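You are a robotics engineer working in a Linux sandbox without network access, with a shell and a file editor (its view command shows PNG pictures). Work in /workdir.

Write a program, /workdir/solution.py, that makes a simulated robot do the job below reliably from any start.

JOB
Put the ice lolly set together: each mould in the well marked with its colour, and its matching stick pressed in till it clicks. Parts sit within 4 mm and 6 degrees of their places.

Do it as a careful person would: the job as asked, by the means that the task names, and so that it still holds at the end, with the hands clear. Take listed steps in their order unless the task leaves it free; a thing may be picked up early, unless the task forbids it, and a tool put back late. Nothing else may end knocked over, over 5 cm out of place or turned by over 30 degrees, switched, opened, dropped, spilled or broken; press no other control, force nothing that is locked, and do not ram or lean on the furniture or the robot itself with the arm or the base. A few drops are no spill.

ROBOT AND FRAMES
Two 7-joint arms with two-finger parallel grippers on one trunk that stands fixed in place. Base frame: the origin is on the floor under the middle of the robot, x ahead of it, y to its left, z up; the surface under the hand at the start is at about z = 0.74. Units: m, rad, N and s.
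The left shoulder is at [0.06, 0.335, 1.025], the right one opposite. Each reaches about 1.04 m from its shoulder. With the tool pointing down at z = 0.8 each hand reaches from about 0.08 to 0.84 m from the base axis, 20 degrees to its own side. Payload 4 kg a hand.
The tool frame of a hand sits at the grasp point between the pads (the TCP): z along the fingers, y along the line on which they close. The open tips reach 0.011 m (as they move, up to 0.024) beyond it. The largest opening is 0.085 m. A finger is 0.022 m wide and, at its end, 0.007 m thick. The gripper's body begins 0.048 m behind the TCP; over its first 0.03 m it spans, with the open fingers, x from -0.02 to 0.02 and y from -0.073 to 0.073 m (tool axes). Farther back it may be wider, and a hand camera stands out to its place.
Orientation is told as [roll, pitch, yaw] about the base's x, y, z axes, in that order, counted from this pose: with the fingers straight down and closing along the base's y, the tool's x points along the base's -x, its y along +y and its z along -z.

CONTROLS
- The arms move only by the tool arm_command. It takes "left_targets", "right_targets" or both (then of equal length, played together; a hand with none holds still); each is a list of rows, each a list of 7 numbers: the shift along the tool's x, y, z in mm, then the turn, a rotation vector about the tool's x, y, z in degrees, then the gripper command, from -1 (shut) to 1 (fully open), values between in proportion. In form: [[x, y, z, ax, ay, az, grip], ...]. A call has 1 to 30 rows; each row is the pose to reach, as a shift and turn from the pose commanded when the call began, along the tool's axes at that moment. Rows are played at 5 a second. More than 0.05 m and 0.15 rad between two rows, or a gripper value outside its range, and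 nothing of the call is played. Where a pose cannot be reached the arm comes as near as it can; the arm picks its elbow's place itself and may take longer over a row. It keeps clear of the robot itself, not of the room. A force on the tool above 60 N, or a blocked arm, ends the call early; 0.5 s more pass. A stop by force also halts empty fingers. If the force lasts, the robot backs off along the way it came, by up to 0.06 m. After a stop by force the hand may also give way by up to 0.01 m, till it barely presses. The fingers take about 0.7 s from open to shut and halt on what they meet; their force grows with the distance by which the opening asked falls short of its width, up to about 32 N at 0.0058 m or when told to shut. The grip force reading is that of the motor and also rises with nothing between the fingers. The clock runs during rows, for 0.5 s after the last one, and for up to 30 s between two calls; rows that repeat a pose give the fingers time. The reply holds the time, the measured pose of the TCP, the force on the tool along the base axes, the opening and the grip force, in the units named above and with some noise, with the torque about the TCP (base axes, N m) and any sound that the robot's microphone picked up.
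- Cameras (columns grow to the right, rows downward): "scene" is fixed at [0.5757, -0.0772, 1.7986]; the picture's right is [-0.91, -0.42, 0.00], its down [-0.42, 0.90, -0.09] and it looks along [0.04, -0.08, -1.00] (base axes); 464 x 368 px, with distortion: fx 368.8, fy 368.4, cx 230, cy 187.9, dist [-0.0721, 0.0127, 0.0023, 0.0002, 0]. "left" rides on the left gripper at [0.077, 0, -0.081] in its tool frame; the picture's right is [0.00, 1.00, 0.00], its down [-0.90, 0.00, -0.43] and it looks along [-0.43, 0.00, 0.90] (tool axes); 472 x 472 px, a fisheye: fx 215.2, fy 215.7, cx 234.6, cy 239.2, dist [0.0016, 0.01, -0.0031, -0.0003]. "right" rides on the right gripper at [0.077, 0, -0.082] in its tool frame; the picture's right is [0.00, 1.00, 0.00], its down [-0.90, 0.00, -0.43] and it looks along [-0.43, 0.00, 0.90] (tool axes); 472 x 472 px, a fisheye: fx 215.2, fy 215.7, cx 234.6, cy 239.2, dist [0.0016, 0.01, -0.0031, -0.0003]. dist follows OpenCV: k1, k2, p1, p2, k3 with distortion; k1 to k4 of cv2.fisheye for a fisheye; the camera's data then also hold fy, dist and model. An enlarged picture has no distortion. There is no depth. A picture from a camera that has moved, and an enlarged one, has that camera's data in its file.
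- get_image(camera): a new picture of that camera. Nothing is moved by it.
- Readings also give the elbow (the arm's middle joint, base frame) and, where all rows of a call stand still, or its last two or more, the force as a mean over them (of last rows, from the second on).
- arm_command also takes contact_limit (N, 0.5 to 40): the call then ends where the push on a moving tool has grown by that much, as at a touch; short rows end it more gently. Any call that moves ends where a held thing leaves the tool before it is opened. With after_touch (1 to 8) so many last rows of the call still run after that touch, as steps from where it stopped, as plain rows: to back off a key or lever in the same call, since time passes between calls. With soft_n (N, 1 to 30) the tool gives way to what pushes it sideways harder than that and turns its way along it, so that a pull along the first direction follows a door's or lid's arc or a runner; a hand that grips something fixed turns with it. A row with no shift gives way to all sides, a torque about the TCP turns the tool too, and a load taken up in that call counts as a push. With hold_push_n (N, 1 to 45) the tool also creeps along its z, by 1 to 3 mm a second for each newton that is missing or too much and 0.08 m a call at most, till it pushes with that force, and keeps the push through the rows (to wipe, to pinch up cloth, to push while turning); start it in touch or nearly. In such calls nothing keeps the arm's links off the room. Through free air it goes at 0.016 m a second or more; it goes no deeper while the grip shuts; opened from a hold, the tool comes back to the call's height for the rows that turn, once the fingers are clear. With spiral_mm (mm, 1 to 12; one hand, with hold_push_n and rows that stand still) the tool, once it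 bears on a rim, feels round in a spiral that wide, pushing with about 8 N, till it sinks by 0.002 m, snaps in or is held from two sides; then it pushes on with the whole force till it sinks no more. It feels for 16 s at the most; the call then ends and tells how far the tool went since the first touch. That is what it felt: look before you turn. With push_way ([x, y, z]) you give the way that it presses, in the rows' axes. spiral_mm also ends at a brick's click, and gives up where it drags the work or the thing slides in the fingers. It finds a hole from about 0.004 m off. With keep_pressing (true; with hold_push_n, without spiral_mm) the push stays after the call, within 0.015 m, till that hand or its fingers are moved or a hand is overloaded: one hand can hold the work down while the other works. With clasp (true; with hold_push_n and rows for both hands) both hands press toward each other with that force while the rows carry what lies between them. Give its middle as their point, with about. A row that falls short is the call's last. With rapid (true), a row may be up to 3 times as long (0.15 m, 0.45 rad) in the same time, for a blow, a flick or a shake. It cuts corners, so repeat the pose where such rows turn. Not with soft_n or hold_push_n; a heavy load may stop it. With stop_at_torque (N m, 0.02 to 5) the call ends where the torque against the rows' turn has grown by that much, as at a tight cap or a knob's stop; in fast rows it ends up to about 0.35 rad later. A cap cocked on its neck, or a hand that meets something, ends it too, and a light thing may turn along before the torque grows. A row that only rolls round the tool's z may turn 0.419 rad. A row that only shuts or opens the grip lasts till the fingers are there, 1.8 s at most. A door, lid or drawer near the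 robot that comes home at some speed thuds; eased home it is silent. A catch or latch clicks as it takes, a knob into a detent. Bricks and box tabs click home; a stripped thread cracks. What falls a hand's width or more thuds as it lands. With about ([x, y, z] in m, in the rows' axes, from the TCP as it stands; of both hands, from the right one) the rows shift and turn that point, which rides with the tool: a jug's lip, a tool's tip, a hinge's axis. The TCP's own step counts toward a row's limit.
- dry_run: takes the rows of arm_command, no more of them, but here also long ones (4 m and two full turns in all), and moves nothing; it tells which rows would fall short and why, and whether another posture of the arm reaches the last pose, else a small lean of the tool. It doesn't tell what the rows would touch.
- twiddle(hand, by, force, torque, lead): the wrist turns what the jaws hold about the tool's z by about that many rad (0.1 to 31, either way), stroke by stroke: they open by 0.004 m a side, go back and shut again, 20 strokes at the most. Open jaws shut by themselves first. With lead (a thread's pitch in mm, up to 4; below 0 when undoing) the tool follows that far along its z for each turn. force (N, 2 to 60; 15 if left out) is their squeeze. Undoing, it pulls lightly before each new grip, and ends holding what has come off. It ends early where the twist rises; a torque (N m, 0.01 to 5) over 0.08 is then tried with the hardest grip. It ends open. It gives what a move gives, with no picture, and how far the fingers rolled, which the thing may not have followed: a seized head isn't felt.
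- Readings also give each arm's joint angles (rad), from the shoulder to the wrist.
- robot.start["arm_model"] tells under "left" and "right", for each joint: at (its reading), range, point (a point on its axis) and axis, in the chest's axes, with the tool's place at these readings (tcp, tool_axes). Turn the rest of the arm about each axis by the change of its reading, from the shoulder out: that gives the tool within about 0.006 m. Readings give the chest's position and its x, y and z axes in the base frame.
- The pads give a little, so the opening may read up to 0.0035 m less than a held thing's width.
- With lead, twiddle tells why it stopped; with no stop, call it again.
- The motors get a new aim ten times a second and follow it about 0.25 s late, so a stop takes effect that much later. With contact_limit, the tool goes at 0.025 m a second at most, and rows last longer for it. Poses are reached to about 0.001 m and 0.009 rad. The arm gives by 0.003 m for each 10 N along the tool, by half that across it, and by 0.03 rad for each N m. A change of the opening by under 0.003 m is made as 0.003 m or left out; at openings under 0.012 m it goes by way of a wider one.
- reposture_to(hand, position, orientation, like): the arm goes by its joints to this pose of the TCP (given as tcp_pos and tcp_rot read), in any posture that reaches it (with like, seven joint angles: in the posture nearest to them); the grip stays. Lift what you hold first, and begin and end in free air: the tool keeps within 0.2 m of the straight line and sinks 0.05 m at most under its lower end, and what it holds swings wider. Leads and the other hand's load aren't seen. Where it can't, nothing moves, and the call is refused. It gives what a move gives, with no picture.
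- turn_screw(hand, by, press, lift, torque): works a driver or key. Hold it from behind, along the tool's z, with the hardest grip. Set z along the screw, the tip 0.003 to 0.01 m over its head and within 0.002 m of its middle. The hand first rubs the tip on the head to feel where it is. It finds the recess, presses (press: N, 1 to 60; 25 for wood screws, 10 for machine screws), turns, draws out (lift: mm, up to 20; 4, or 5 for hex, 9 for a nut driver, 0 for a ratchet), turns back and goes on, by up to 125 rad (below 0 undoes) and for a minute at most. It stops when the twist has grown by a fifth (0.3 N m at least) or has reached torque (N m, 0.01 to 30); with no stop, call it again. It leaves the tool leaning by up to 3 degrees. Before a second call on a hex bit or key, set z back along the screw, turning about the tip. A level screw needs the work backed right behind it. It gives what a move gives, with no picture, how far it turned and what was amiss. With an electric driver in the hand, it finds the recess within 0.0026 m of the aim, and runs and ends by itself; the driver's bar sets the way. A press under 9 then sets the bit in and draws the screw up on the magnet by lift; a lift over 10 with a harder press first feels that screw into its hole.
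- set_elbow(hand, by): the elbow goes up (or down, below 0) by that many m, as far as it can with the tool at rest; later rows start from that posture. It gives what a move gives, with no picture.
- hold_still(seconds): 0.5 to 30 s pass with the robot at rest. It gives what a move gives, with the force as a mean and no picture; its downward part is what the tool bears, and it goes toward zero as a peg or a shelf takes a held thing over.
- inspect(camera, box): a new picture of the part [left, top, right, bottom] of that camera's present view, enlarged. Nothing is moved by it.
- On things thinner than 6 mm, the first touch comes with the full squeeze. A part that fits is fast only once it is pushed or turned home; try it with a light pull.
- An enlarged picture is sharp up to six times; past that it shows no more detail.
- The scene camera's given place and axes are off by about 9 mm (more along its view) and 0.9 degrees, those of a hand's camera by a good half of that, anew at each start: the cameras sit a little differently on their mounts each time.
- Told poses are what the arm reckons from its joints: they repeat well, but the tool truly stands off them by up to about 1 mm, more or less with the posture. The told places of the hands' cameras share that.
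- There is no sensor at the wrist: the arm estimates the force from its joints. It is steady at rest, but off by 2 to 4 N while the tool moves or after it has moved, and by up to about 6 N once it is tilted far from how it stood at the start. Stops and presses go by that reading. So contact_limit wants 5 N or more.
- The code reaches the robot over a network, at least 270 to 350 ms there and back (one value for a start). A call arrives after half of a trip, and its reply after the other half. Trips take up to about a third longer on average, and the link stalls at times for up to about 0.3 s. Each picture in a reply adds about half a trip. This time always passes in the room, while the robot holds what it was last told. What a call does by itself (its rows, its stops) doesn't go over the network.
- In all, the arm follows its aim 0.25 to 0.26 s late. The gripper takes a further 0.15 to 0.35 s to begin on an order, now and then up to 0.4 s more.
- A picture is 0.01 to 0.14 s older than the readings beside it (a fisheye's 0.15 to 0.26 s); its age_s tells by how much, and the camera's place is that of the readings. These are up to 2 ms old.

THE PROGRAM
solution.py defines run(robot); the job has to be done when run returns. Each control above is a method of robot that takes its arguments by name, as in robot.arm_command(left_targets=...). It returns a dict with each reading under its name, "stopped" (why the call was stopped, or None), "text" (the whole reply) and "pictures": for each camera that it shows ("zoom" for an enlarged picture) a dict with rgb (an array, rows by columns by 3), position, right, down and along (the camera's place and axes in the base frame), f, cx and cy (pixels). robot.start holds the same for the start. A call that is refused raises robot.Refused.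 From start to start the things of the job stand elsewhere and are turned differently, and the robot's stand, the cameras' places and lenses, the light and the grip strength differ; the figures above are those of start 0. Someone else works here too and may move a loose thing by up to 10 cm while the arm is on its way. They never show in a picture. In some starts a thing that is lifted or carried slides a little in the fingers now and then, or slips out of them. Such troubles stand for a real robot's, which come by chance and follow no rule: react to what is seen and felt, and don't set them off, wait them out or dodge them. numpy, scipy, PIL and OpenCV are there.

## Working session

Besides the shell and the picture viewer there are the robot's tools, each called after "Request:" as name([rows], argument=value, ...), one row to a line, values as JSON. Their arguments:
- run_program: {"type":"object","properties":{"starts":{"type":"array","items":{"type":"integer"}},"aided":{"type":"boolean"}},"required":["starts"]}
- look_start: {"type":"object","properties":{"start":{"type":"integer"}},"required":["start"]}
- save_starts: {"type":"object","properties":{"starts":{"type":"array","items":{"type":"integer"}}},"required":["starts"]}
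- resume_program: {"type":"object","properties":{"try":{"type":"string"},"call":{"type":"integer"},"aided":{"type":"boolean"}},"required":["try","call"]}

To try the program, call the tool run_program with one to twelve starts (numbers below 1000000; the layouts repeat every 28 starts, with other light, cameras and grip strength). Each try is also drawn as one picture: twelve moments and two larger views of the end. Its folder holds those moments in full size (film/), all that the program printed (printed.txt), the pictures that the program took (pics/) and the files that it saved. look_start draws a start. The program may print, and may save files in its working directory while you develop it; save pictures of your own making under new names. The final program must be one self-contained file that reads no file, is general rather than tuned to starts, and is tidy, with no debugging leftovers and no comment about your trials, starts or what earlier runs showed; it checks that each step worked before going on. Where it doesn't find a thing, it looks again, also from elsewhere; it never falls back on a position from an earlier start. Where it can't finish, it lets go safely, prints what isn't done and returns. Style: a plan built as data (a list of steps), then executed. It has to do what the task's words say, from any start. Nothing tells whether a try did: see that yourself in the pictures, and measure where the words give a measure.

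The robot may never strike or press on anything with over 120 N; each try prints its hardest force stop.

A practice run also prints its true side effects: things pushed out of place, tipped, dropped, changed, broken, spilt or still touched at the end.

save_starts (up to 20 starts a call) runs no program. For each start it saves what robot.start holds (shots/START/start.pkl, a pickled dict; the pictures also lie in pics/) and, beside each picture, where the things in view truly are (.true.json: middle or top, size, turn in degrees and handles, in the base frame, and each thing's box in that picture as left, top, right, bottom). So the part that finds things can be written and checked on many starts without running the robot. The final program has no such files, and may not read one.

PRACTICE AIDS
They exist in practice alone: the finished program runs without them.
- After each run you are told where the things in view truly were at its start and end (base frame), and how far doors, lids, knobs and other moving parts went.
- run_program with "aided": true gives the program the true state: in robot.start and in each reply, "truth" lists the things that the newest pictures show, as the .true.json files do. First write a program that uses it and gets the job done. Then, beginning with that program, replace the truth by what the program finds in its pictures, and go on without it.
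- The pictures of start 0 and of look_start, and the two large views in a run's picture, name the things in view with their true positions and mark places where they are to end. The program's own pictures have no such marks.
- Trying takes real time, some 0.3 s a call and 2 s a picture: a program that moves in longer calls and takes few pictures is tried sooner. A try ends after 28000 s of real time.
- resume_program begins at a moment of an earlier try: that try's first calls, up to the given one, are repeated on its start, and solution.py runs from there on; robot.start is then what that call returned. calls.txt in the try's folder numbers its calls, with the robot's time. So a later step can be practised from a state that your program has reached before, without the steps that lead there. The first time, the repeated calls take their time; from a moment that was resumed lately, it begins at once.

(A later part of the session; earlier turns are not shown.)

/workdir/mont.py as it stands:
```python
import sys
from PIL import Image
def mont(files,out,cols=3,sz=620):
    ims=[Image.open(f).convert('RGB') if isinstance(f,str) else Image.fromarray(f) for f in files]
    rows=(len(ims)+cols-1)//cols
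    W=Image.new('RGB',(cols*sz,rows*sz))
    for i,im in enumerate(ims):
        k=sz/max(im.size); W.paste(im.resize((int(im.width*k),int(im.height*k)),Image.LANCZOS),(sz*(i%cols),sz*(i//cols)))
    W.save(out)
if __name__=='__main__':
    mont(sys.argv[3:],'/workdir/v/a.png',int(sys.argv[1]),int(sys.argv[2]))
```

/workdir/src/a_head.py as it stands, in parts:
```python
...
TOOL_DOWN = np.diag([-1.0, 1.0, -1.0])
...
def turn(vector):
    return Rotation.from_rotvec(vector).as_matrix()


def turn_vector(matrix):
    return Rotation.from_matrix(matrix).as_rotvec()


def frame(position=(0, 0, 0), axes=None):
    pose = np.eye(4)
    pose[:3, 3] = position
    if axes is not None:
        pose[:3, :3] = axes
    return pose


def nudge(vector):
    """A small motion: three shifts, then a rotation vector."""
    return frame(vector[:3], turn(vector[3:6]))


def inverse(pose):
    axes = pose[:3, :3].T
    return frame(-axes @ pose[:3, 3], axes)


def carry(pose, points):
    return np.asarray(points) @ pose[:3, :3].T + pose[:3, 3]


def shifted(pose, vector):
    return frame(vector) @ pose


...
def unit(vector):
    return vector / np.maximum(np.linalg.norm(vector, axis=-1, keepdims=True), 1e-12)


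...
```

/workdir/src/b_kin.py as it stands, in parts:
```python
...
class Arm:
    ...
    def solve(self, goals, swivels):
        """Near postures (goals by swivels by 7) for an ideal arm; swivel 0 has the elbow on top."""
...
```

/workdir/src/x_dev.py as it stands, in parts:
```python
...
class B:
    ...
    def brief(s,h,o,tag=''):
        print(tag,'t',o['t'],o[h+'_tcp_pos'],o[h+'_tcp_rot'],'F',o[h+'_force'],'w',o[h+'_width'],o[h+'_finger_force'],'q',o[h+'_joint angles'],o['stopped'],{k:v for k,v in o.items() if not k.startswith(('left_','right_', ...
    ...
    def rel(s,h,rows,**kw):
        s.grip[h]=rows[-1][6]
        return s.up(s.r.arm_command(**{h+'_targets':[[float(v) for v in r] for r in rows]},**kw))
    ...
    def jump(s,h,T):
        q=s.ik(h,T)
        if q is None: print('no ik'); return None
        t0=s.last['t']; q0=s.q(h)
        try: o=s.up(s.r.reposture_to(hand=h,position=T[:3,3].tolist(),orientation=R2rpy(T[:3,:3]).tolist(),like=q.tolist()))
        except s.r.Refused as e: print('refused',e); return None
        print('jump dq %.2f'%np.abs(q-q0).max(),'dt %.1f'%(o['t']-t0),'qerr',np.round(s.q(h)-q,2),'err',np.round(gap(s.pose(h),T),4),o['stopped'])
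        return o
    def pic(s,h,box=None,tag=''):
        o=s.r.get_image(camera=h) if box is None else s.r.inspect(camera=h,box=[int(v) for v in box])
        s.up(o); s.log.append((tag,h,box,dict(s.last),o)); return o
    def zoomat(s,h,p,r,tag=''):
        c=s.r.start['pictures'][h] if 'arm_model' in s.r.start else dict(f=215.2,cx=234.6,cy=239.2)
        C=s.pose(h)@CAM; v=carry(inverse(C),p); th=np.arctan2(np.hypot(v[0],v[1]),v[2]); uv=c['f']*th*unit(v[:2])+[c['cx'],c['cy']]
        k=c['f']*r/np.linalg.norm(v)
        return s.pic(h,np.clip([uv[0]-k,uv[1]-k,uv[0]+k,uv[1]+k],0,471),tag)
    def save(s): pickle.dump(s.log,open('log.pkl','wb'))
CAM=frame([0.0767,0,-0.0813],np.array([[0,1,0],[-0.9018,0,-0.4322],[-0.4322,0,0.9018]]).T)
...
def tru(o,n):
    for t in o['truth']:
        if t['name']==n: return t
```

View /workdir/v/a.png

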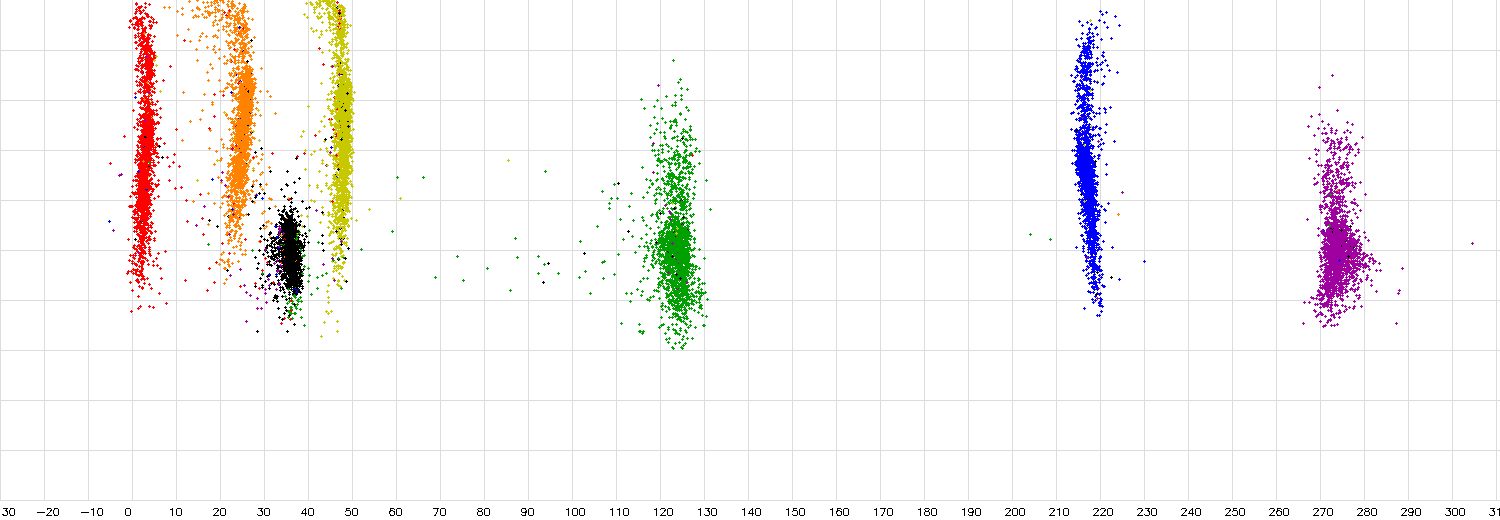

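```bash
cd /workdir; cat > src/d_view.py <<'E'
# ---------------------------------------------------------------- pictures

HUES = {"red": (-15, 13), "orange": (13, 30.5), "wood": (30.5, 42), "yellow": (42, 62),
        "green": (95, 155), "blue": (200, 235), "purple": (255, 300)}
PAINT = {name: i + 1 for i, name in enumerate(HUES)}
GREY, UNSURE = 0, len(HUES) + 1


def grey_balance(rgb, guess=None):
    """Channel gains that make the table top grey."""
    pixels = cv2.blur(rgb.astype(np.float32), (5, 5))[::4, ::4].reshape(-1, 3)
    pixels = pixels[(pixels.min(axis=1) > 55) & (pixels.max(axis=1) < 235)]
    tint = np.ones(3) if guess is None else guess
    shares = pixels / pixels.mean(axis=1, keepdims=True)
    for width in (0.2, 0.1, 0.04) if guess is None else (0.04,):
        near = shares[np.abs(shares - tint).max(axis=1) < width]
        if len(near) > 300:
            tint = np.median(near, axis=0)
    return tint


def camera_pose(picture):
    axes = np.array([picture["right"], picture["down"], picture["along"]], float).T
    return frame(picture["position"], turn(turn_vector(axes)))


class View:
    """One picture with its camera, and each pixel sorted by colour."""

    def __init__(self, picture, camera, tint, mount=np.eye(4)):
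        self.camera = camera
        self.told = camera_pose(picture)
        self.pose = self.told @ mount
        self.focus = np.array([picture["f"], picture.get("fy", picture["f"])])
        self.middle = np.array([picture["cx"], picture["cy"]])
        self.model, self.dist = picture.get("model"), picture.get("dist")
        self.blinds = []
        self.rgb = picture["rgb"].astype(np.float32) / grey_balance(picture["rgb"], tint).astype(np.float32)
        hue, saturation, value = cv2.split(cv2.cvtColor(cv2.GaussianBlur(self.rgb, (0, 0), 0.8), cv2.COLOR_RGB2HSV))
        hue = (hue + 40) % 360 - 40
        self.value = value
        self.paint = np.where((saturation < 0.17) & (value > 50), GREY, UNSURE).astype(np.uint8)
        coloured = (saturation > 0.27) & (saturation * value > 9)
        for name, (low, high) in HUES.items():
            self.paint[coloured & (hue >= low) & (hue < high)] = PAINT[name]

    def project(self, points, pose=None):
        pose = self.pose if pose is None else pose
        local = (points - pose[:3, 3]) @ pose[:3, :3]
        if self.model == "fisheye":
            radius = np.maximum(np.hypot(local[..., 0], local[..., 1]), 1e-9)
            angle = np.arctan2(radius, local[..., 2])
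            bent = angle * np.polyval([*self.dist[::-1], 1], np.minimum(angle, 1.3) ** 2)
            return local[..., :2] * (bent / radius)[..., None] * self.focus + self.middle
        flat = local[..., :2] / np.maximum(local[..., 2:], 1e-4)
        if self.dist is not None:
            k1, k2, p1, p2, k3 = self.dist
            x, y = flat[..., 0], flat[..., 1]
            r2 = np.minimum(x * x + y * y, 1.6)
            gain = 1 + r2 * (k1 + r2 * (k2 + r2 * k3))
            flat = np.stack([x * gain + 2 * p1 * x * y + p2 * (r2 + 2 * x * x),
                             y * gain + 2 * p2 * x * y + p1 * (r2 + 2 * y * y)], axis=-1)
        return flat * self.focus + self.middle

    def rays(self, pixels):
        flat = (np.asarray(pixels, float).reshape(-1, 2) - self.middle) / self.focus
        if self.model == "fisheye":
            bent = np.linalg.norm(flat, axis=1, keepdims=True)
            angle = bent
            for _ in range(4):
                angle = bent / np.polyval([*self.dist[::-1], 1], np.minimum(angle, 1.3) ** 2)
            local = np.c_[unit(flat) * np.sin(angle), np.cos(angle)]
        else:
            if self.dist is not None:
                flat = cv2.undistortPoints(flat[:, None], np.eye(3), np.array(self.dist, float))[:, 0]
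            local = unit(np.c_[flat, np.ones(len(flat))])
        return local @ self.pose[:3, :3].T

    def at_height(self, pixels, height):
        rays = self.rays(pixels)
        return self.pose[:3, 3] + rays * (height - self.pose[2, 3]) / np.minimum(rays[:, 2:], -1e-3)

    def inside(self, pixels, border=1):
        size = np.array(self.paint.shape[::-1])
        fits = np.all((pixels >= border) & (pixels <= size - 1 - border), axis=-1)
        if self.model == "fisheye":
            fits &= np.linalg.norm(pixels - self.middle, axis=-1) < size[0] / 2 - 4 - border
        return fits

    def paint_at(self, pixels):
        spots = np.clip(np.rint(pixels), 0, np.array(self.paint.shape[::-1]) - 1).astype(int)
        return np.where(self.inside(pixels), self.paint[spots[..., 1], spots[..., 0]], UNSURE)

    def scale_at(self, point):
        """Pixels to a metre at a point."""
        return self.focus[0] / np.linalg.norm(point - self.pose[:3, 3])

    def blobs(self, colour, least=12):
        """The pixel lists of the patches of one colour."""
        mask = cv2.morphologyEx((self.paint == PAINT[colour]).astype(np.uint8), cv2.MORPH_OPEN, np.ones((2, 2)))
        count, index, stats, _ = cv2.connectedComponentsWithStats(mask)
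        return [np.argwhere(index == i)[:, ::-1].astype(float) for i in range(1, count) if stats[i, 4] >= least]


def hidden(eye, points, boxes, margin=0.0):
    """Which points lie behind or inside one of the boxes (pose, half size), seen from the eye."""
    if not boxes:
        return np.zeros(len(points), bool)
    poses, halves = np.array([b[0] for b in boxes]), np.array([b[1] for b in boxes])[:, None] + margin
    start = (eye - poses[:, None, :3, 3]) @ poses[:, :3, :3]
    way = (points - eye) @ poses[:, :3, :3]
    way[np.abs(way) < 1e-9] = 1e-9
    one, other = (-halves - start) / way, (halves - start) / way
    enter, leave = np.minimum(one, other).max(axis=2), np.maximum(one, other).min(axis=2)
    return ((enter < leave) & (enter < 1) & (enter > 0)).any(axis=0)


def outline(pieces, eye, spacing, twins=()):
    """Points on the silhouette of convex pieces, and the outward direction at each.

    Twins are other pieces of the same colour, against which no edge shows."""
    ahead = unit(np.mean([piece.mean(axis=0) for piece in pieces], axis=0) - eye)
    across = unit(np.cross(ahead, X if abs(ahead[0]) < 0.8 else Y))
    axes = np.array([across, np.cross(ahead, across), ahead])

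    def flatten(points):
        local = (points - eye) @ axes.T
        return local[:, :2] / np.maximum(local[:, 2:], 1e-3)

    rims = []
    for piece in [*pieces, *twins]:
        rims.append(piece[cv2.convexHull(flatten(piece).astype(np.float32), returnPoints=False)[:, 0]])
    points, outward, owner = [], [], []
    for i, rim in enumerate(rims[:len(pieces)]):
        sides = np.roll(rim, -1, axis=0) - rim
        normals = np.cross(sides, unit(rim - eye))
        lengths = np.linalg.norm(normals, axis=1)
        ends = np.cumsum(lengths)
        marks = np.arange(spacing / 2, ends[-1], spacing)
        side = np.searchsorted(ends, marks)
        points.append(rim[side] + sides[side] * (1 - (ends[side] - marks) / lengths[side])[:, None])
        outward.append(unit(normals[side]))
        owner.append(np.full(len(side), i))
    points, outward, owner = np.concatenate(points), np.concatenate(outward), np.concatenate(owner)
    free = np.ones(len(points), bool)
    probes = flatten(points + 0.0012 * outward)
    for i, rim in enumerate(rims):
        corners = flatten(rim)
        sides, offsets = np.roll(corners, -1, axis=0) - corners, probes[:, None] - corners
        covered = (sides[:, 0] * offsets[..., 1] - sides[:, 1] * offsets[..., 0] > 0).all(axis=1)
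        free &= ~covered | (owner == i)
    return points[free], outward[free]


def find_edges(view, colour, points, outward, reach):
    """Where the colour really ends near each outline point: which were found, image normals, pixels."""
    pixels = view.project(points)
    normals = unit(view.project(points + 1e-4 * outward) - pixels)
    steps = np.arange(-np.ceil(reach) - 2, np.ceil(reach) + 3)
    own = view.paint_at(pixels[:, None] + steps[:, None] * normals[:, None]) == PAINT[colour]
    ends = own[:, :-3] & own[:, 1:-2] & ~own[:, 2:-1] & ~own[:, 3:]
    places = steps[1:-2] + 0.5
    rough = pixels + places[np.argmin(np.where(ends, np.abs(places), 1e9), axis=1)][:, None] * normals
    fine = np.arange(-3.5, 3.01, 0.5)
    spots = (rough[:, None] + fine[:, None] * normals[:, None]).astype(np.float32)
    profile = cv2.remap(view.rgb, spots[..., 0], spots[..., 1], cv2.INTER_LINEAR)
    profile -= 0.85 * profile.mean(axis=2, keepdims=True)
    inner, outer = profile[:, :2].mean(axis=1), profile[:, -2:].mean(axis=1)
    contrast = np.maximum(np.sum((inner - outer) ** 2, axis=1), 1e-6)
    share = np.einsum("nsc,nc->ns", profile - outer[:, None], inner - outer) / contrast[:, None]
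    edge = fine[0] - 0.25 + 0.5 * np.clip(2 * share - 0.5, 0, 1).sum(axis=1)
    found = ends.any(axis=1) & (contrast > 100) & view.inside(rough, 4)
    return found, normals, rough + edge[:, None] * normals


E
cat > devv.py <<'E'
import sys,pickle
for f in ['a_head','b_kin','d_view','x_dev']: exec(open(f'/workdir/src/{f}.py').read())
np.set_printoptions(precision=4,suppress=True,linewidth=150)
from mont import mont
E
cat > m1.py <<'E'
exec(open('devv.py').read())
L=pickle.load(open('runs/004_start0/log.pkl','rb'))
tint=grey_balance(L[0][4]['pictures']['right']['rgb']); print(tint)
V={}
for tag,h,box,last,o in L:
    p=list(o['pictures'].values())[0]
    v=View(p,h,tint); V.setdefault((tag,box is not None),[]).append(v)
print([grey_balance(list(l[4]['pictures'].values())[0]['rgb'],tint) for l in L[::5]])
S=frame([0.467,-0.156,0.78],turn(Z*np.radians(154)))
ims=[]
for v in V['stand',True][:1]+V['stand',True][3:4]:
    g=np.stack(np.meshgrid(np.arange(-130,130,.3),np.arange(80,-80,-.3)),-1)/1000
    P=carry(S,np.concatenate([g,0*g[...,:1]],-1)); uv=v.project(P).astype(np.float32)
    im=np.clip(cv2.remap(v.rgb,uv[...,0],uv[...,1],cv2.INTER_CUBIC),0,255).astype(np.uint8); ims.append(im)
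    for c in list(HUES):
        for b in v.blobs(c,100):
            q=carry(inverse(S),v.at_height(b,0.78)); print(c,q.mean(0)*1000,(q.max(0)-q.min(0))*1000)
cv2.imwrite('v/a.png',np.hstack(ims)[...,::-1])
E
python3 m1.py
```

```text
[1.1032 1.0037 0.8925]
[array([1.1032, 1.0037, 0.8925], dtype=float32), array([1.1012, 1.0026, 0.8958], dtype=float32), array([1.1042, 1.0038, 0.8919], dtype=float32), array([1.0993, 1.0049, 0.8955], dtype=float32), array([1.1018, 1.0034, 0.895 ], dtype=float32), array([1.0989, 1.005 , 0.8954], dtype=float32), array([1.1049, 1.0037, 0.8916], dtype=float32), array([1.1073, 1.0008, 0.8915], dtype=float32)]
red [145.0033 -92.7664   0.    ] [34.0593 31.3776  0.    ]
red [-84.1894 -53.236    0.    ] [41.5728 12.3735  0.    ]
orange [ 76.9276 184.8519   0.    ] [27.6723 41.7477  0.    ]
orange [ 99.5911 138.0871   0.    ] [31.5282 52.6984  0.    ]
orange [118.4638  99.1206   0.    ] [20.1215 27.6492  0.    ]
orange [184.0301 -35.8744   0.    ] [13.291  13.1884  0.    ]
orange [193.9564 -56.7521   0.    ] [21.7384 31.9567  0.    ]
orange [ -5.9481 -52.6423   0.    ] [41.6671 12.8955  0.    ]
yellow [ 71.7643 -52.0624   0.    ] [41.5812 13.1125  0.    ]
green [-84.6692  15.4001   0.    ] [40.9848 11.8135  0.    ]
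blue [-6.4425 15.8924  0.    ] [41.7575 12.7139  0.    ]
purple [71.49   16.3722  0.    ] [40.6655 12.1073  0.    ]
red [ 167.8643 -110.914     0.    ] [65.9413 57.27    0.    ]
red [-71.6021 -54.4307   0.    ] [41.3443 12.6685  0.    ]
orange [  6.0959 -53.9722   0.    ] [41.8808 13.0466  0.    ]
orange [ 96.7337 161.7321   0.    ] [23.2554 45.0639  0.    ]
orange [107.7479 179.1227   0.    ] [ 7.5742 12.2025  0.    ]
orange [ 87.3817 180.5082   0.    ] [19.0875 10.1262  0.    ]
yellow [-113.0993 -197.2819    0.    ] [31.9763 12.5812  0.    ]
yellow [ 84.0185 -53.547    0.    ] [41.954  13.1098  0.    ]
green [-72.1661  13.8826   0.    ] [40.6324 11.8116  0.    ]
blue [ 5.603  14.4422  0.    ] [41.6335 12.7287  0.    ]
purple [83.5755 14.9901  0.    ] [40.9216 12.0246  0.    ]
```

View /workdir/v/a.png

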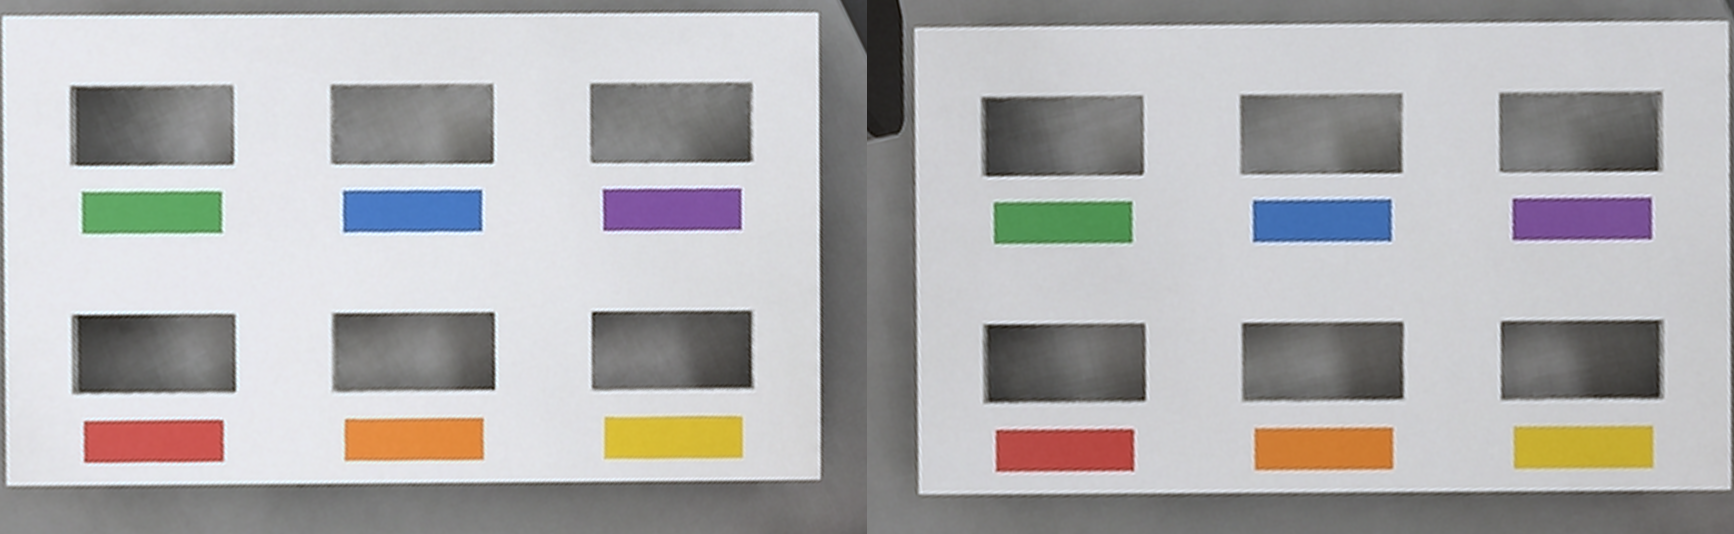

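```bash
cd /workdir; cat > m2.py <<'E'
exec(open('devv.py').read())
L=pickle.load(open('runs/004_start0/log.pkl','rb'))
tint=grey_balance(L[0][4]['pictures']['right']['rgb'])
V={}
for tag,h,box,last,o in L:
    p=list(o['pictures'].values())[0]
    v=View(p,h,tint); V.setdefault((tag,box is not None),[]).append(v)
cols={'green':(-1,0),'blue':(0,0),'purple':(1,0),'red':(-1,1),'orange':(0,1),'yellow':(1,1)}
def lab(c,g): 
    i,j=cols[c]; return np.array([[i*g[0]+a*g[2]/2,0.011-j*g[1]+b*g[3]/2,0] for a,b in [(-1,-1),(1,-1),(1,1),(-1,1)]])
S0=frame([0.467,-0.156,0.78],turn(Z*np.radians(154)))
for zoom in (True,False):
  views=V['stand',zoom]; n=len(views)
  x=np.r_[np.zeros(12),0.0754,0.066,0.040,0.012,np.zeros(6*n)]
  for it,reach in enumerate([25,20,10,5,3,3]):
    obs=[]
    for k,v in enumerate(views):
        S=S0@nudge(x[6:12]); v.pose=v.told@nudge(x[16+6*k:22+6*k])@nudge(x[:6])
        for c in cols:
            P,O=outline([carry(S,lab(c,x[12:16]))],v.pose[:3,3],0.003)
            f,N,E=find_edges(v,c,P,O,reach*(1 if zoom else 0.6))
            l=lab(c,x[12:16]); u=(carry(inverse(S),P[f])-l.mean(0))[:,:2]/x[14:16]
            obs.append((k,c,u,N[f],E[f]))
    def res(x):
        S=S0@nudge(x[6:12]); r=[]
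        for k,c,u,N,E in obs:
            v=views[k]; P=carry(S,lab(c,x[12:16]).mean(0)+np.c_[u*x[14:16],0*u[:,0]])
            r.append(np.sum(N*(v.project(P,v.told@nudge(x[16+6*k:22+6*k])@nudge(x[:6]))-E),1))
        return np.r_[np.concatenate(r),x[9:11]/0.001,(x[16:].reshape(-1,6)/[.0005,.0005,.0005,.001,.001,.001]).ravel()*(1 if it>1 else 10)]
    s=least_squares(res,x,loss='soft_l1',x_scale=1e-3,max_nfev=15); x=s.x
  print('rms',np.std(s.fun),'mount',x[:6],'stand',(S0@nudge(x[6:12]))[:3,3],x[9:12],'geo',x[12:16]); print(x[16:].reshape(-1,6)*1000)
  if zoom:
    pickle.dump(x,open('m2.pkl','wb'))
    S=S0@nudge(x[6:12]); ims=[]
    for v in [views[0],views[3]]:
        g=np.stack(np.meshgrid(np.arange(-130,130.01,.1),np.arange(80,-80.01,-.1)),-1)/1000
        P=carry(S,np.concatenate([g,0*g[...,:1]],-1)); uv=v.project(P).astype(np.float32)
        im=cv2.remap(v.rgb,uv[...,0],uv[...,1],cv2.INTER_CUBIC).mean(2)
        from scipy.signal import find_peaks
        for nm,pr,ax in [('x',im[400:500].mean(0),np.arange(-130,130.01,.1)),('y',im[:,1200:1400].mean(1),np.arange(80,-80.01,-.1))]:
            d=np.abs(np.gradient(cv2.GaussianBlur(pr[None],(0,0),2)[0])); print(nm,ax[find_peaks(d,height=d.max()*.25,distance=20)[0]].round(1))
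E
python3 m2.py
```

```text
rms 0.0983789067929088 mount [ 0.0048 -0.0008  0.0343  0.0025  0.0084 -0.0004] stand [ 0.4688 -0.1548  0.7801] [-0.      0.0004  0.0071] geo [0.0689 0.0607 0.0367 0.011 ]
[[-0.0327 -0.0105  0.0591  0.066  -0.0497  0.1082]
 [ 0.0288 -0.0003  0.0561  0.0268  0.0764  0.0195]
 [-0.0487 -0.1021  0.2655  0.1803 -0.107  -0.0138]
 [ 0.0956  0.0306  0.0235 -0.0462  0.0828  0.1541]
 [-0.1663  0.0125 -0.0814 -0.1204 -0.106  -0.3222]
 [ 0.0739  0.002  -0.2075 -0.005   0.0678 -0.0411]
 [ 0.0432  0.0662 -0.1025 -0.0998  0.0351  0.0826]]
x [-109.7  -91.7  -47.8  -21.9   22.    47.9   91.2  109.7]
y [ 64.1  45.3  23.8  16.7   5.6 -16.2 -37.2 -44.8 -56.  -62.2]
x [-109.8  -91.9  -47.9  -21.8   21.6   47.8   90.5  109.6]
y [ 64.1  45.3  23.8  16.7   5.5 -16.2 -37.3 -44.7 -56.  -62.2]
rms 0.14949872065221534 mount [ 0.0047 -0.001   0.0899 -0.0014  0.0063  0.0055] stand [ 0.4697 -0.1531  0.7798] [-0.      0.      0.0005] geo [0.0546 0.048  0.0288 0.0085]
[[ 0.0274  0.209   0.0278 -0.2273  0.0314  0.0507]
 [ 0.0094 -0.0499 -0.0122  0.0314  0.0413 -0.0866]
 [-0.0206 -0.0089  0.111   0.0243 -0.0316 -0.0361]
 [-0.1205 -0.1432  0.0678  0.1656 -0.1698  0.0303]
 [-0.0845  0.0526 -0.0596 -0.0482 -0.094  -0.0092]
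 [ 0.1675 -0.003  -0.0882  0.0245  0.1975 -0.0199]
 [ 0.0254 -0.0462 -0.0455  0.0263  0.0262  0.0707]]
```

```bash
cd /workdir; sed -i 's/return np.r_\[np.concatenate(r),x\[9:11\]\/0.001,/return np.r_[np.concatenate(r),(x[12:14]-[.075,.066])*1e6,x[9:11]\/0.001,/; s/0.0754,0.066/0.075,0.066/' m2.py; python3 m2.py | grep -v '^ *\['
cat > m3.py <<'E'
exec(open('devv.py').read())
L=pickle.load(open('runs/004_start0/log.pkl','rb')); x=pickle.load(open('m2.pkl','rb')); M=nudge(x[:6])
L+=[('stick',)+l[1:] for l in pickle.load(open('runs/003_start0/log.pkl','rb'))[4:5]]
tint=grey_balance(L[0][4]['pictures']['right']['rgb'])
V={}
for tag,h,box,last,o in L:
    p=list(o['pictures'].values())[0]
    v=View(p,h,tint,M); V.setdefault((tag,box is not None),[]).append(v)
def ring(a,b,r,n=4):
    t=np.linspace(0,np.pi/2,n); q=np.c_[a-r+r*np.cos(t),b-r+r*np.sin(t)]
    return np.concatenate([q*s for s in [(1,1),(-1,1),(-1,-1),(1,-1)]])
def loft(*secs): return np.concatenate([np.c_[r,np.full(len(r),z)] for z,r in secs])
def plate(z0,z1,a0,a1,r,t,e=0.8):
    s=np.sign(z1-z0); u=np.linspace(0,np.pi/2,5); out=[]
    for rr,y in [(0,t-e),(e,t)]:
        p=np.r_[[[a0-rr,z0]],np.c_[a1-r+(r-rr)*np.cos(u),z1-s*r+s*(r-rr)*np.sin(u)]]
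        out+=[np.c_[p[:,0]*i,np.full(len(p),y*j),p[:,1]] for i in (-1,1) for j in (-1,1)]
    return np.concatenate(out)
def stick(g):
    cx,cy,ct,ht,h0,h1,hr,hy,bl,bx,br,by,px,py,pz,qx,qy=g
    return [p/1000 for p in [loft((0,ring(cx-.8,cy-.8,1,3)),(.8,ring(cx,cy,1.8,3)),(ct-.8,ring(cx,cy,1.8,3)),(ct,ring(cx-.8,cy-.8,1,3))),plate(ct,ht,h0,h1,hr,hy),plate(-pz,-bl,bx,bx,br,by,.5),loft((0,ring(px,py,1,2)),(-pz,ring(qx,qy,1,2)))]]
def mould(g):
    a,b,r,a0,b0,r0,H=g
    return [loft((0,ring(a-.7,b-.7,r-.7)),(-.8,ring(a,b,r)),(-H+.8,ring(a0,b0,r0)),(-H,ring(a0-.7,b0-.7,r0-.7)))/1000]
def go(name,c,shape,g,T0,sig):
    views=V[name,True]; n=len(views); g=np.array(g,float); x=np.r_[np.zeros(6),g/1000,np.zeros(3*n)]; m=6+len(g)
    for it,reach in enumerate([30,20,12,8,5,4,3,3,3,3]):
        T=T0@nudge(x[:6]); rows=[];rs=[]; ims=[]
        for k,v in enumerate(views):
            def pts(x): return [carry(shifted(T0@nudge(x[:6]),x[m+3*k:m+3*k+3]),p) for p in shape(x[6:m]*1000)]
            pc=pts(x); P,O=outline(pc,v.pose[:3,3],0.0012); f,N,E=find_edges(v,c,P,O,reach)
            im=np.clip(v.rgb,0,255).astype(np.uint8).copy(); im=cv2.resize(im,None,fx=2,fy=2)
            for u in v.project(P): cv2.circle(im,tuple(int(a) for a in (u*2+.5+.5)),1,(255,0,0),-1)
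            ims.append(im)
            P,O,N,E=P[f],O[f],N[f],E[f]
            own=np.argmin([np.abs((O@p.T).max(1)-(O*P).sum(1)) for p in pc],0)
            sup=lambda pc: np.array([(O@p.T).max(1) for p in pc])[own,np.arange(len(O))]
            gain=np.sum(N*(v.project(P+1e-4*O)-v.project(P)),1)/1e-4
            # weights of the two supporting vertices
            allp=np.concatenate(pc); d=O@allp.T-(O*P).sum(1)[:,None]; idx=np.argsort(np.abs(d),1)[:,:2]
            A,Bb=allp[idx[:,0]],allp[idx[:,1]]; t=np.clip(np.sum((P-A)*(Bb-A),1)/np.maximum(np.sum((Bb-A)**2,1),1e-12),0,1)[:,None]
            J=[]
            for i in range(len(x)):
                y=x.copy(); y[i]+=1e-5; dp=(np.concatenate(pts(y))-allp)/1e-5
                J.append(gain*np.sum(O*(dp[idx[:,0]]*(1-t)+dp[idx[:,1]]*t),1))
            rows.append(np.array(J).T); rs.append(np.sum(N*(v.project(P)-E),1))
        J=np.concatenate(rows); r=np.concatenate(rs); w=1/(1+(r/(reach/4))**2)
        pr=1/np.r_[[.05]*3,[.5]*3,np.array(sig)/1000*(1 if it>2 else .001),[.0002]*3*n]**2; x0=np.r_[np.zeros(6),g/1000,np.zeros(3*n)]
        x-=np.linalg.solve(J.T@(J*w[:,None])+np.diag(pr),J.T@(w*r)+pr*(x-x0))
    T=T0@nudge(x[:6]); print(name,'mad',np.median(abs(r)),'g',(x[6:m]*1000).round(2)); print(T,np.degrees(np.arccos(T[2,2]))); print(x[m:].reshape(-1,3).T*1000)
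    return ims
R=turn(Z*np.radians(170))@turn(X*np.radians(106))
a=go('stick','green',stick,[29,17,4,38,13,14,7,6,66,6,5.5,2,22,10,6,21,9],frame(np.array([.5175,-.466,.76])+R[:,2]*0.014,R),[.5,.5,1,2,2,2,2,2,2,2,2,2,1,1,1,1,1])
b=go('mould','purple',mould,[25,13,4,19,8,3,85],frame([.714,-.2,.825],turn(Z*np.radians(-49))),[1,1,2,3,3,2,1])
mont([a[0],a[1],a[3],a[7],b[0],b[1]],'v/a.png',3,600)
E
python3 m3.py
```

```text
rms 0.09118987800931223 mount [ 0.0052 -0.001   0.0109  0.0024  0.0086 -0.0007] stand [ 0.4684 -0.1556  0.7801] [-0.      0.0004  0.0074] geo [0.075 0.066 0.04  0.012]
x [-117.6  -98.3  -51.2  -23.5   23.5   51.4   97.8  117.6]
y [ 67.8  47.6  24.6  17.    5.  -18.3 -40.8 -48.9 -61.  -67.6]
x [-117.7  -98.6  -51.4  -23.4   23.2   51.3   97.   117.4]
y [ 67.8  47.6  24.6  17.    5.  -18.3 -40.9 -48.9 -61.  -67.6]
rms 0.14190989024780457 mount [ 0.0062 -0.0018  0.0115 -0.0017  0.0071  0.0047] stand [ 0.4685 -0.1557  0.7795] [-0.      0.0001  0.0013] geo [0.075  0.066  0.0396 0.0117]
stick mad 0.18718671798706127 g [28.78 16.82  3.44 41.4  10.69 13.81  7.73  5.63 62.11  5.88  4.91  1.98 22.95 11.72  6.03 19.71  8.39]
[[-0.9853  0.0453  0.1648  0.5184]
 [ 0.1709  0.2736  0.9465 -0.4575]
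 [-0.0022  0.9608 -0.2774  0.7575]
 [ 0.      0.      0.      1.    ]] 106.10214402606566
[[ 0.1506 -0.1821  0.2725 -0.1205  0.0656 -0.2154  0.0519 -0.0228]
 [-0.0351  0.2541  0.063  -0.1761 -0.1538 -0.0345 -0.1397  0.222 ]
 [ 0.0372  0.1068  0.0489 -0.0806  0.125  -0.2232 -0.1646  0.1505]]
mould mad 0.11872720718386985 g [24.9  12.96  4.69 20.55  8.85  4.83 83.67]
[[ 0.6564  0.7544  0.0011  0.7143]
 [-0.7544  0.6564 -0.0018 -0.2009]
 [-0.0021  0.0004  1.      0.825 ]
 [ 0.      0.      0.      1.    ]] 0.12244288219020821
[[-0.0414  0.2056  0.0122  0.1127 -0.2891]
 [ 0.3089 -0.0952 -0.0447 -0.1148 -0.0543]
 [ 0.0429  0.0807  0.0725  0.002  -0.1982]]
```

View /workdir/v/a.png

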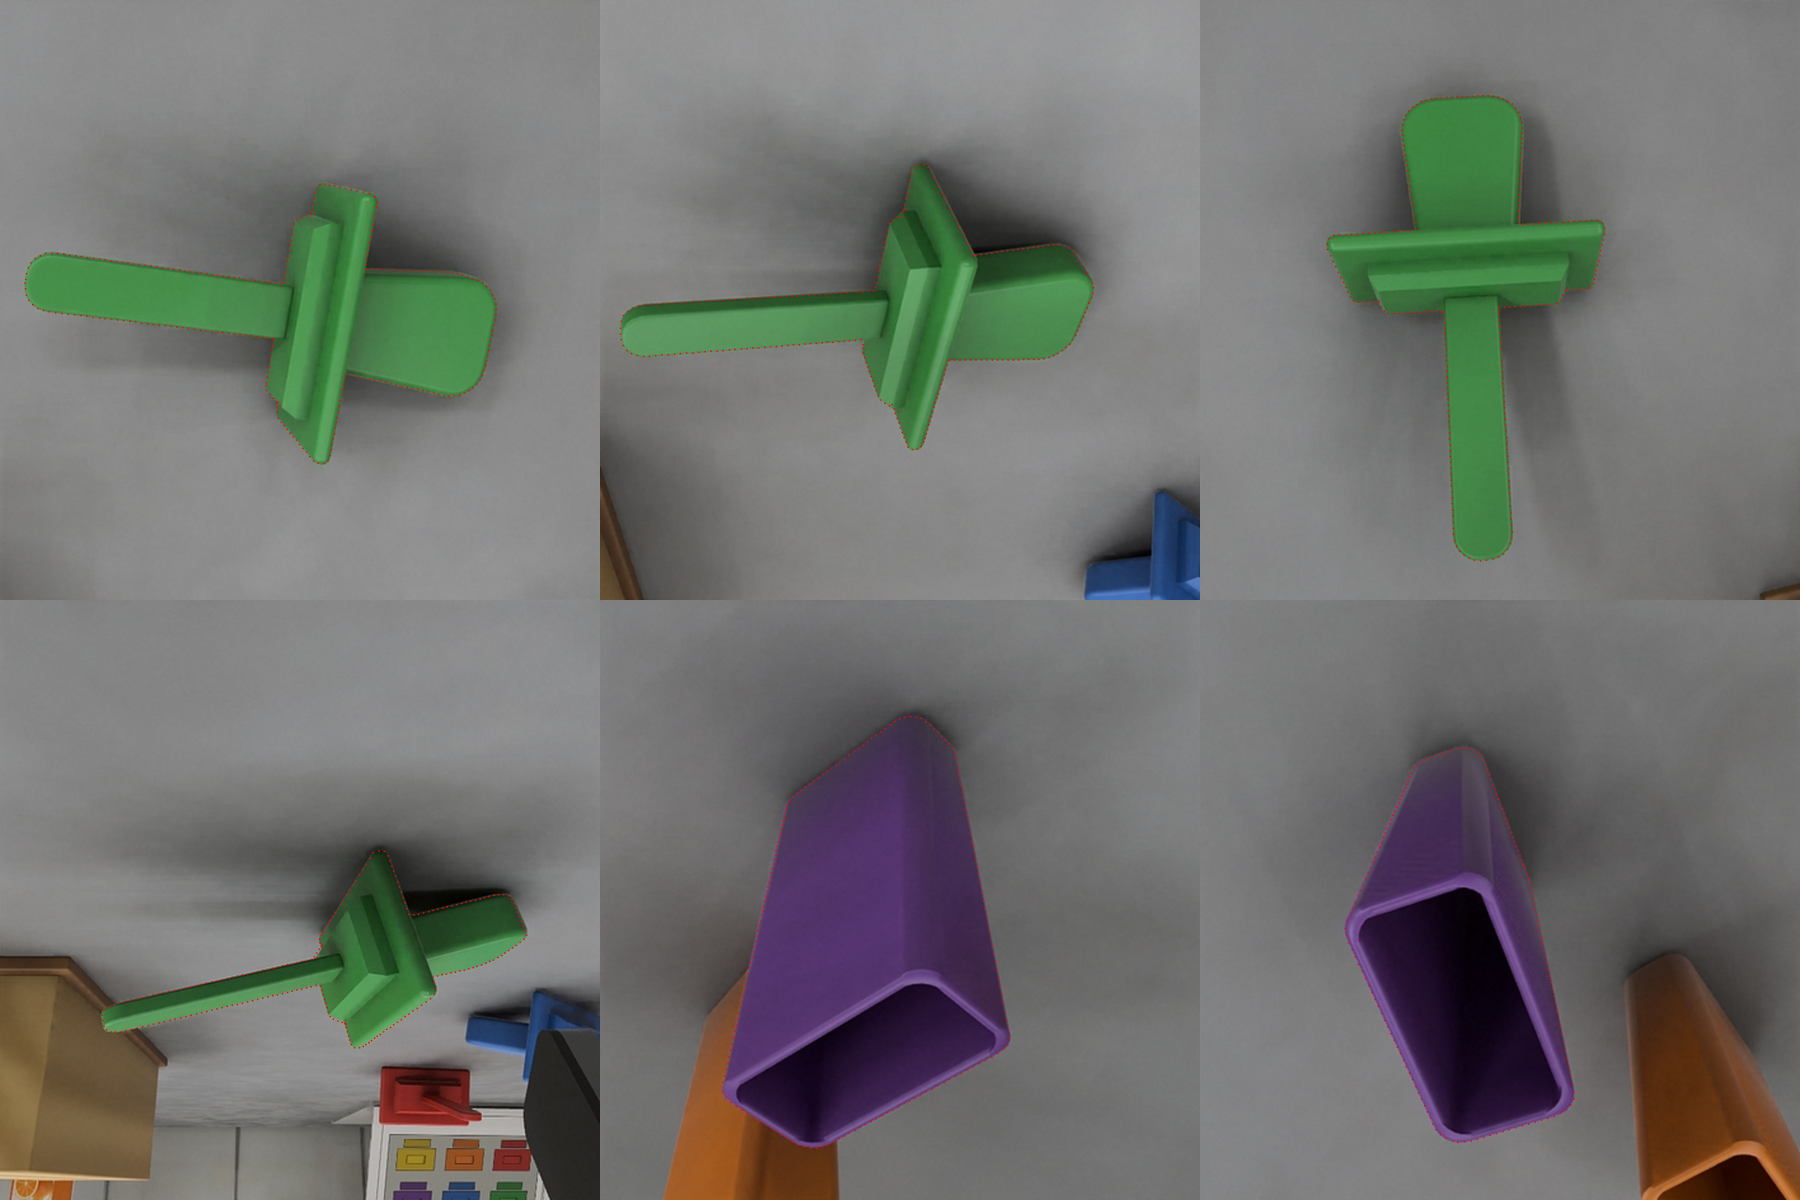

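```bash
cd /workdir
cat src/a_head.py src/b_kin.py src/x_dev.py > solution.py; cat >> solution.py <<'E'
def tip(w): return 0.0105+np.sqrt(0.0571**2-(w/2-0.0049)**2)-0.043
def G(w): return w/0.085*2-1
def run(robot):
    b=B(robot); h='right'
    b.jump('right',frame([0.5,-0.15,0.98],turn(Z*-0.0)@TOOL_DOWN))
    R=turn(X*-1.2)@turn(Z*np.pi/2)@TOOL_DOWN
    p=np.array([0.5,-0.15,1.06])
    b.jump('left',frame(p-R@(CAM[:3,3]+0.40*CAM[:3,2]),R))
    for yaw in (0,-np.pi/2):
        for g in (1,-0.4):
            b.go(h,frame([0.5,-0.15,0.98],turn(Z*yaw)@TOOL_DOWN),grip=g,hold=5); b.zoomat('left',p,0.14,'grip'); b.pic('right',tag='fingers')
    b.jump('left',frame([0.4,0.4,1.08],TOOL_DOWN))
    S=frame([0.4684,-0.1556,0.78],turn(Z*np.radians(154.4)))
    M=frame([0.7143,-0.2009,0.825],turn(Z*np.radians(-49)))
    g=frame([0,0,0.008],TOOL_DOWN)
    b.jump(h,shifted(M@g,Z*0.09)); b.go(h,shifted(M@g,Z*0.05),grip=G(0.055),hold=3)
    b.brief(h,b.go(h,M@g),'at mould'); b.brief(h,b.rel(h,[[0,0,0,0,0,0,-1]]),'shut')
    b.brief(h,b.go(h,shifted(M@g,Z*0.12)),'lifted'); b.pic(h,tag='heldmould')
    W=S@frame([0.075,0.036,0.045],turn(Z*np.pi))
    b.jump(h,shifted(W@g,Z*0.12)); b.brief(h,b.go(h,shifted(W@g,Z*0.05)),'above'); b.pic(h,tag='heldmould')
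    b.brief(h,b.go(h,shifted(W@g,Z*-0.004),contact_limit=6),'down')
    b.brief(h,b.rel(h,[[0,0,0,0,0,0,G(0.045)]]),'open'); b.go(h,shifted(W@g,Z*0.08)); o=b.pic(h); print(tru(o,'purple lolly mould'),tru(o,'lolly stand'))
    K=np.array([[-0.9853,0.0453,0.1648,0.5184],[0.1709,0.2736,0.9465,-0.4575],[-0.0022,0.9608,-0.2774,0.7575],[0,0,0,1]]); K[:3,:3]=turn(turn_vector(K[:3,:3]))
    th=np.radians(50); z=np.array([0,-np.sin(th),-np.cos(th)]); x=np.array([0,np.cos(th),-np.sin(th)])
    g=frame(np.array([0,-0.003,0.0135])-z*tip(0.025),np.c_[x,np.cross(z,x),z]); print(K@g)
    pre=K@g@frame([0,0,-0.06])
    b.jump(h,shifted(pre,Z*0.12)); b.go(h,pre,grip=G(0.05),hold=3); b.pic(h,tag='prestick')
    b.brief(h,b.go(h,K@g,contact_limit=6),'at stick'); b.brief(h,b.rel(h,[[0,0,0,0,0,0,-1]]),'shut'); b.pic(h,tag='heldstick0')
    b.brief(h,b.go(h,shifted(K@g,Z*0.2)),'lifted'); o=b.pic(h,tag='heldstick'); print(tru(o,'green lolly stick'))
    W=S@frame([0.075,0.036,0.045])
    b.jump(h,shifted(W@g,Z*0.15)); b.brief(h,b.go(h,shifted(W@g,Z*0.08)),'above'); o=b.pic(h,tag='heldstick'); print(tru(o,'green lolly stick'),W[:3,3])
    b.brief(h,b.go(h,shifted(W@g,Z*0.02)),'above'); b.pic(h,tag='heldstick')
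    b.brief(h,b.go(h,shifted(W@g,Z*-0.006),contact_limit=6),'down'); o=b.pic(h,tag='heldstick'); print(tru(o,'green lolly stick'))
    for k in range(8):
        d=b.pose(h)[:3,:3].T@(-Z*1.5); o=b.rel(h,[[*d,0,0,0,-1]]*3); b.brief(h,o,'push'); print(tru(o,'green lolly stick'))
        if abs(o[h+'_force'][2])>45 or o['stopped']: break
    b.pic(h,tag='heldstick')
    b.brief(h,b.rel(h,[[0,0,0,0,0,0,G(0.045)]]),'open'); b.rel(h,[[0,0,-40,0,0,0,G(.045)]]); o=b.pic(h,tag='done'); print(tru(o,'green lolly stick'),tru(o,'purple lolly mould'))
    b.save()
E
```

```text
(no output)
```

Request:
run_program(starts=[0], aided=true)

```text
start 0: the program ran to its end; ended at 103 s after 55 calls; force stops 0; side effects: none; picture: runs/005_start0/film.png
truly, at the start (base frame, m): lolly stand middle [0.467, -0.156, 0.76], turned 154.0 degrees; red lolly mould middle [0.377, 0.015, 0.782], turned 57.0 degrees; orange lolly mould middle [0.784, -0.23, 0.782], turned 145.0 degrees; yellow lolly mould middle [0.684, -0.009, 0.782], turned 162.0 degrees; green lolly mould middle [0.517, 0.14, 0.782], turned -79.0 degrees; blue lolly mould middle [0.597, 0.041, 0.782], turned 44.0 degrees; purple lolly mould middle [0.713, -0.201, 0.782], turned -49.0 degrees; red lolly stick middle [0.777, -0.39, 0.76], turned 77.0 degrees; orange lolly stick middle [0.784, 0.192, 0.76], turned -88.0 degrees; yellow lolly stick middle [0.822, 0.02, 0.76], turned 164.0 degrees; green lolly stick middle [0.516, -0.467, 0.76], turned 170.0 degrees; blue lolly stick middle [0.62, -0.358, 0.76], turned 45.0 degrees; purple lolly stick middle [0.63, 0.175, 0.76], turned -173.0 degrees; stick holder middle [0.66, 0.3, 0.772], turned -90.0 degrees
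truly, at the end (base frame, m): lolly stand middle [0.468, -0.155, 0.76], turned 154.0 degrees; red lolly mould middle [0.377, 0.015, 0.782], turned 57.0 degrees; orange lolly mould middle [0.784, -0.23, 0.782], turned 145.0 degrees; yellow lolly mould middle [0.684, -0.009, 0.782], turned 162.0 degrees; green lolly mould middle [0.517, 0.14, 0.782], turned -79.0 degrees; blue lolly mould middle [0.597, 0.041, 0.782], turned 44.0 degrees; purple lolly mould middle [0.384, -0.155, 0.786], turned -26.0 degrees; red lolly stick middle [0.777, -0.39, 0.76], turned 77.0 degrees; orange lolly stick middle [0.784, 0.192, 0.76], turned -88.0 degrees; yellow lolly stick middle [0.822, 0.02, 0.76], turned 164.0 degrees; green lolly stick middle [0.399, -0.161, 0.832], turned 155.0 degrees; blue lolly stick middle [0.62, -0.358, 0.76], turned 45.0 degrees; purple lolly stick middle [0.63, 0.175, 0.76], turned -173.0 degrees; stick holder middle [0.66, 0.3, 0.772], turned -90.0 degrees
 -1.464, 2.529, -1.173, -0.37, -0.712] None {}
{'name': 'green lolly stick', 'centre': [0.387, -0.156, 0.845], 'size': [0.058, 0.034, 0.104], 'yaw': 155.0, 'tilt': 1, 'foot_top_z': [0.793, 0.898]}
push t 91.6 [0.3814, -0.17, 0.8851] [0.007, -0.869, 1.124] F [-1.3, 2.0, 4.8] w 0.0277 32.0 q [-1.079, 1.169, -1.477, 2.529, -1.189, -0.394, -0.693] None {}
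{'name': 'green lolly stick', 'centre': [0.387, -0.156, 0.844], 'size': [0.058, 0.034, 0.104], 'yaw': 155.0, 'tilt': 1, 'foot_top_z': [0.792, 0.897]}
push t 93.0 [0.3815, -0.17, 0.884] [0.007, -0.867, 1.124] F [-1.1, 1.4, 4.5] w 0.0277 31.7 q [-1.077, 1.189, -1.489, 2.531, -1.201, -0.417, -0.681] None {}
{'name': 'green lolly stick', 'centre': [0.387, -0.156, 0.843], 'size': [0.058, 0.034, 0.104], 'yaw': 155.0, 'tilt': 1, 'foot_top_z': [0.791, 0.896]}
push t 94.4 [0.3816, -0.1698, 0.8824] [0.007, -0.867, 1.126] F [-1.4, 0.2, 5.3] w 0.0277 31.3 q [-1.075, 1.196, -1.487, 2.531, -1.19, -0.424, -0.686] None {}
{'name': 'green lolly stick', 'centre': [0.387, -0.156, 0.842], 'size': [0.058, 0.034, 0.104], 'yaw': 155.0, 'tilt': 1, 'foot_top_z': [0.789, 0.895]}
push t 95.8 [0.3815, -0.1697, 0.8807] [0.005, -0.867, 1.126] F [-1.6, 0.5, 5.2] w 0.0277 31.5 q [-1.072, 1.204, -1.485, 2.532, -1.178, -0.433, -0.693] None {}
{'name': 'green lolly stick', 'centre': [0.387, -0.155, 0.84], 'size': [0.058, 0.034, 0.104], 'yaw': 155.0, 'tilt': 1, 'foot_top_z': [0.787, 0.893]}
push t 97.2 [0.3818, -0.1693, 0.8796] [0.005, -0.867, 1.126] F [-2.5, 1.0, 4.7] w 0.0277 32.0 q [-1.068, 1.223, -1.496, 2.534, -1.187, -0.454, -0.682] None {}
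{'name': 'green lolly stick', 'centre': [0.387, -0.155, 0.839], 'size': [0.058, 0.034, 0.104], 'yaw': 155.0, 'tilt': 1, 'foot_top_z': [0.786, 0.892]}
push t 98.7 [0.382, -0.1702, 0.8758] [0.009, -0.864, 1.122] F [-2.3, 2.4, 0.2] w 0.0277 31.6 q [-1.065, 1.234, -1.487, 2.532, -1.176, -0.461, -0.682] None {}
{'name': 'green lolly stick', 'centre': [0.388, -0.156, 0.835], 'size': [0.058, 0.034, 0.104], 'yaw': 155.0, 'tilt': 1, 'foot_top_z': [0.782, 0.888]}
open t 100.7 [0.3819, -0.17, 0.8759] [0.014, -0.867, 1.119] F [-1.3, 3.7, 1.0] w 0.0457 0.1 q [-1.068, 1.234, -1.484, 2.531, -1.18, -0.454, -0.677] None {}
{'name': 'green lolly stick', 'centre': [0.399, -0.161, 0.832], 'size': [0.058, 0.034, 0.104], 'yaw': 155.0, 'tilt': 22, 'foot_top_z': [0.773, 0.891]} {'name': 'purple lolly mould', 'centre': [0.384, -0.155, 0.786], 'size': [0.05, 0.026, 0.085], 'yaw': -26.0, 'tilt': 0, 'foot_top_z': [0.744, 0.829]}
```

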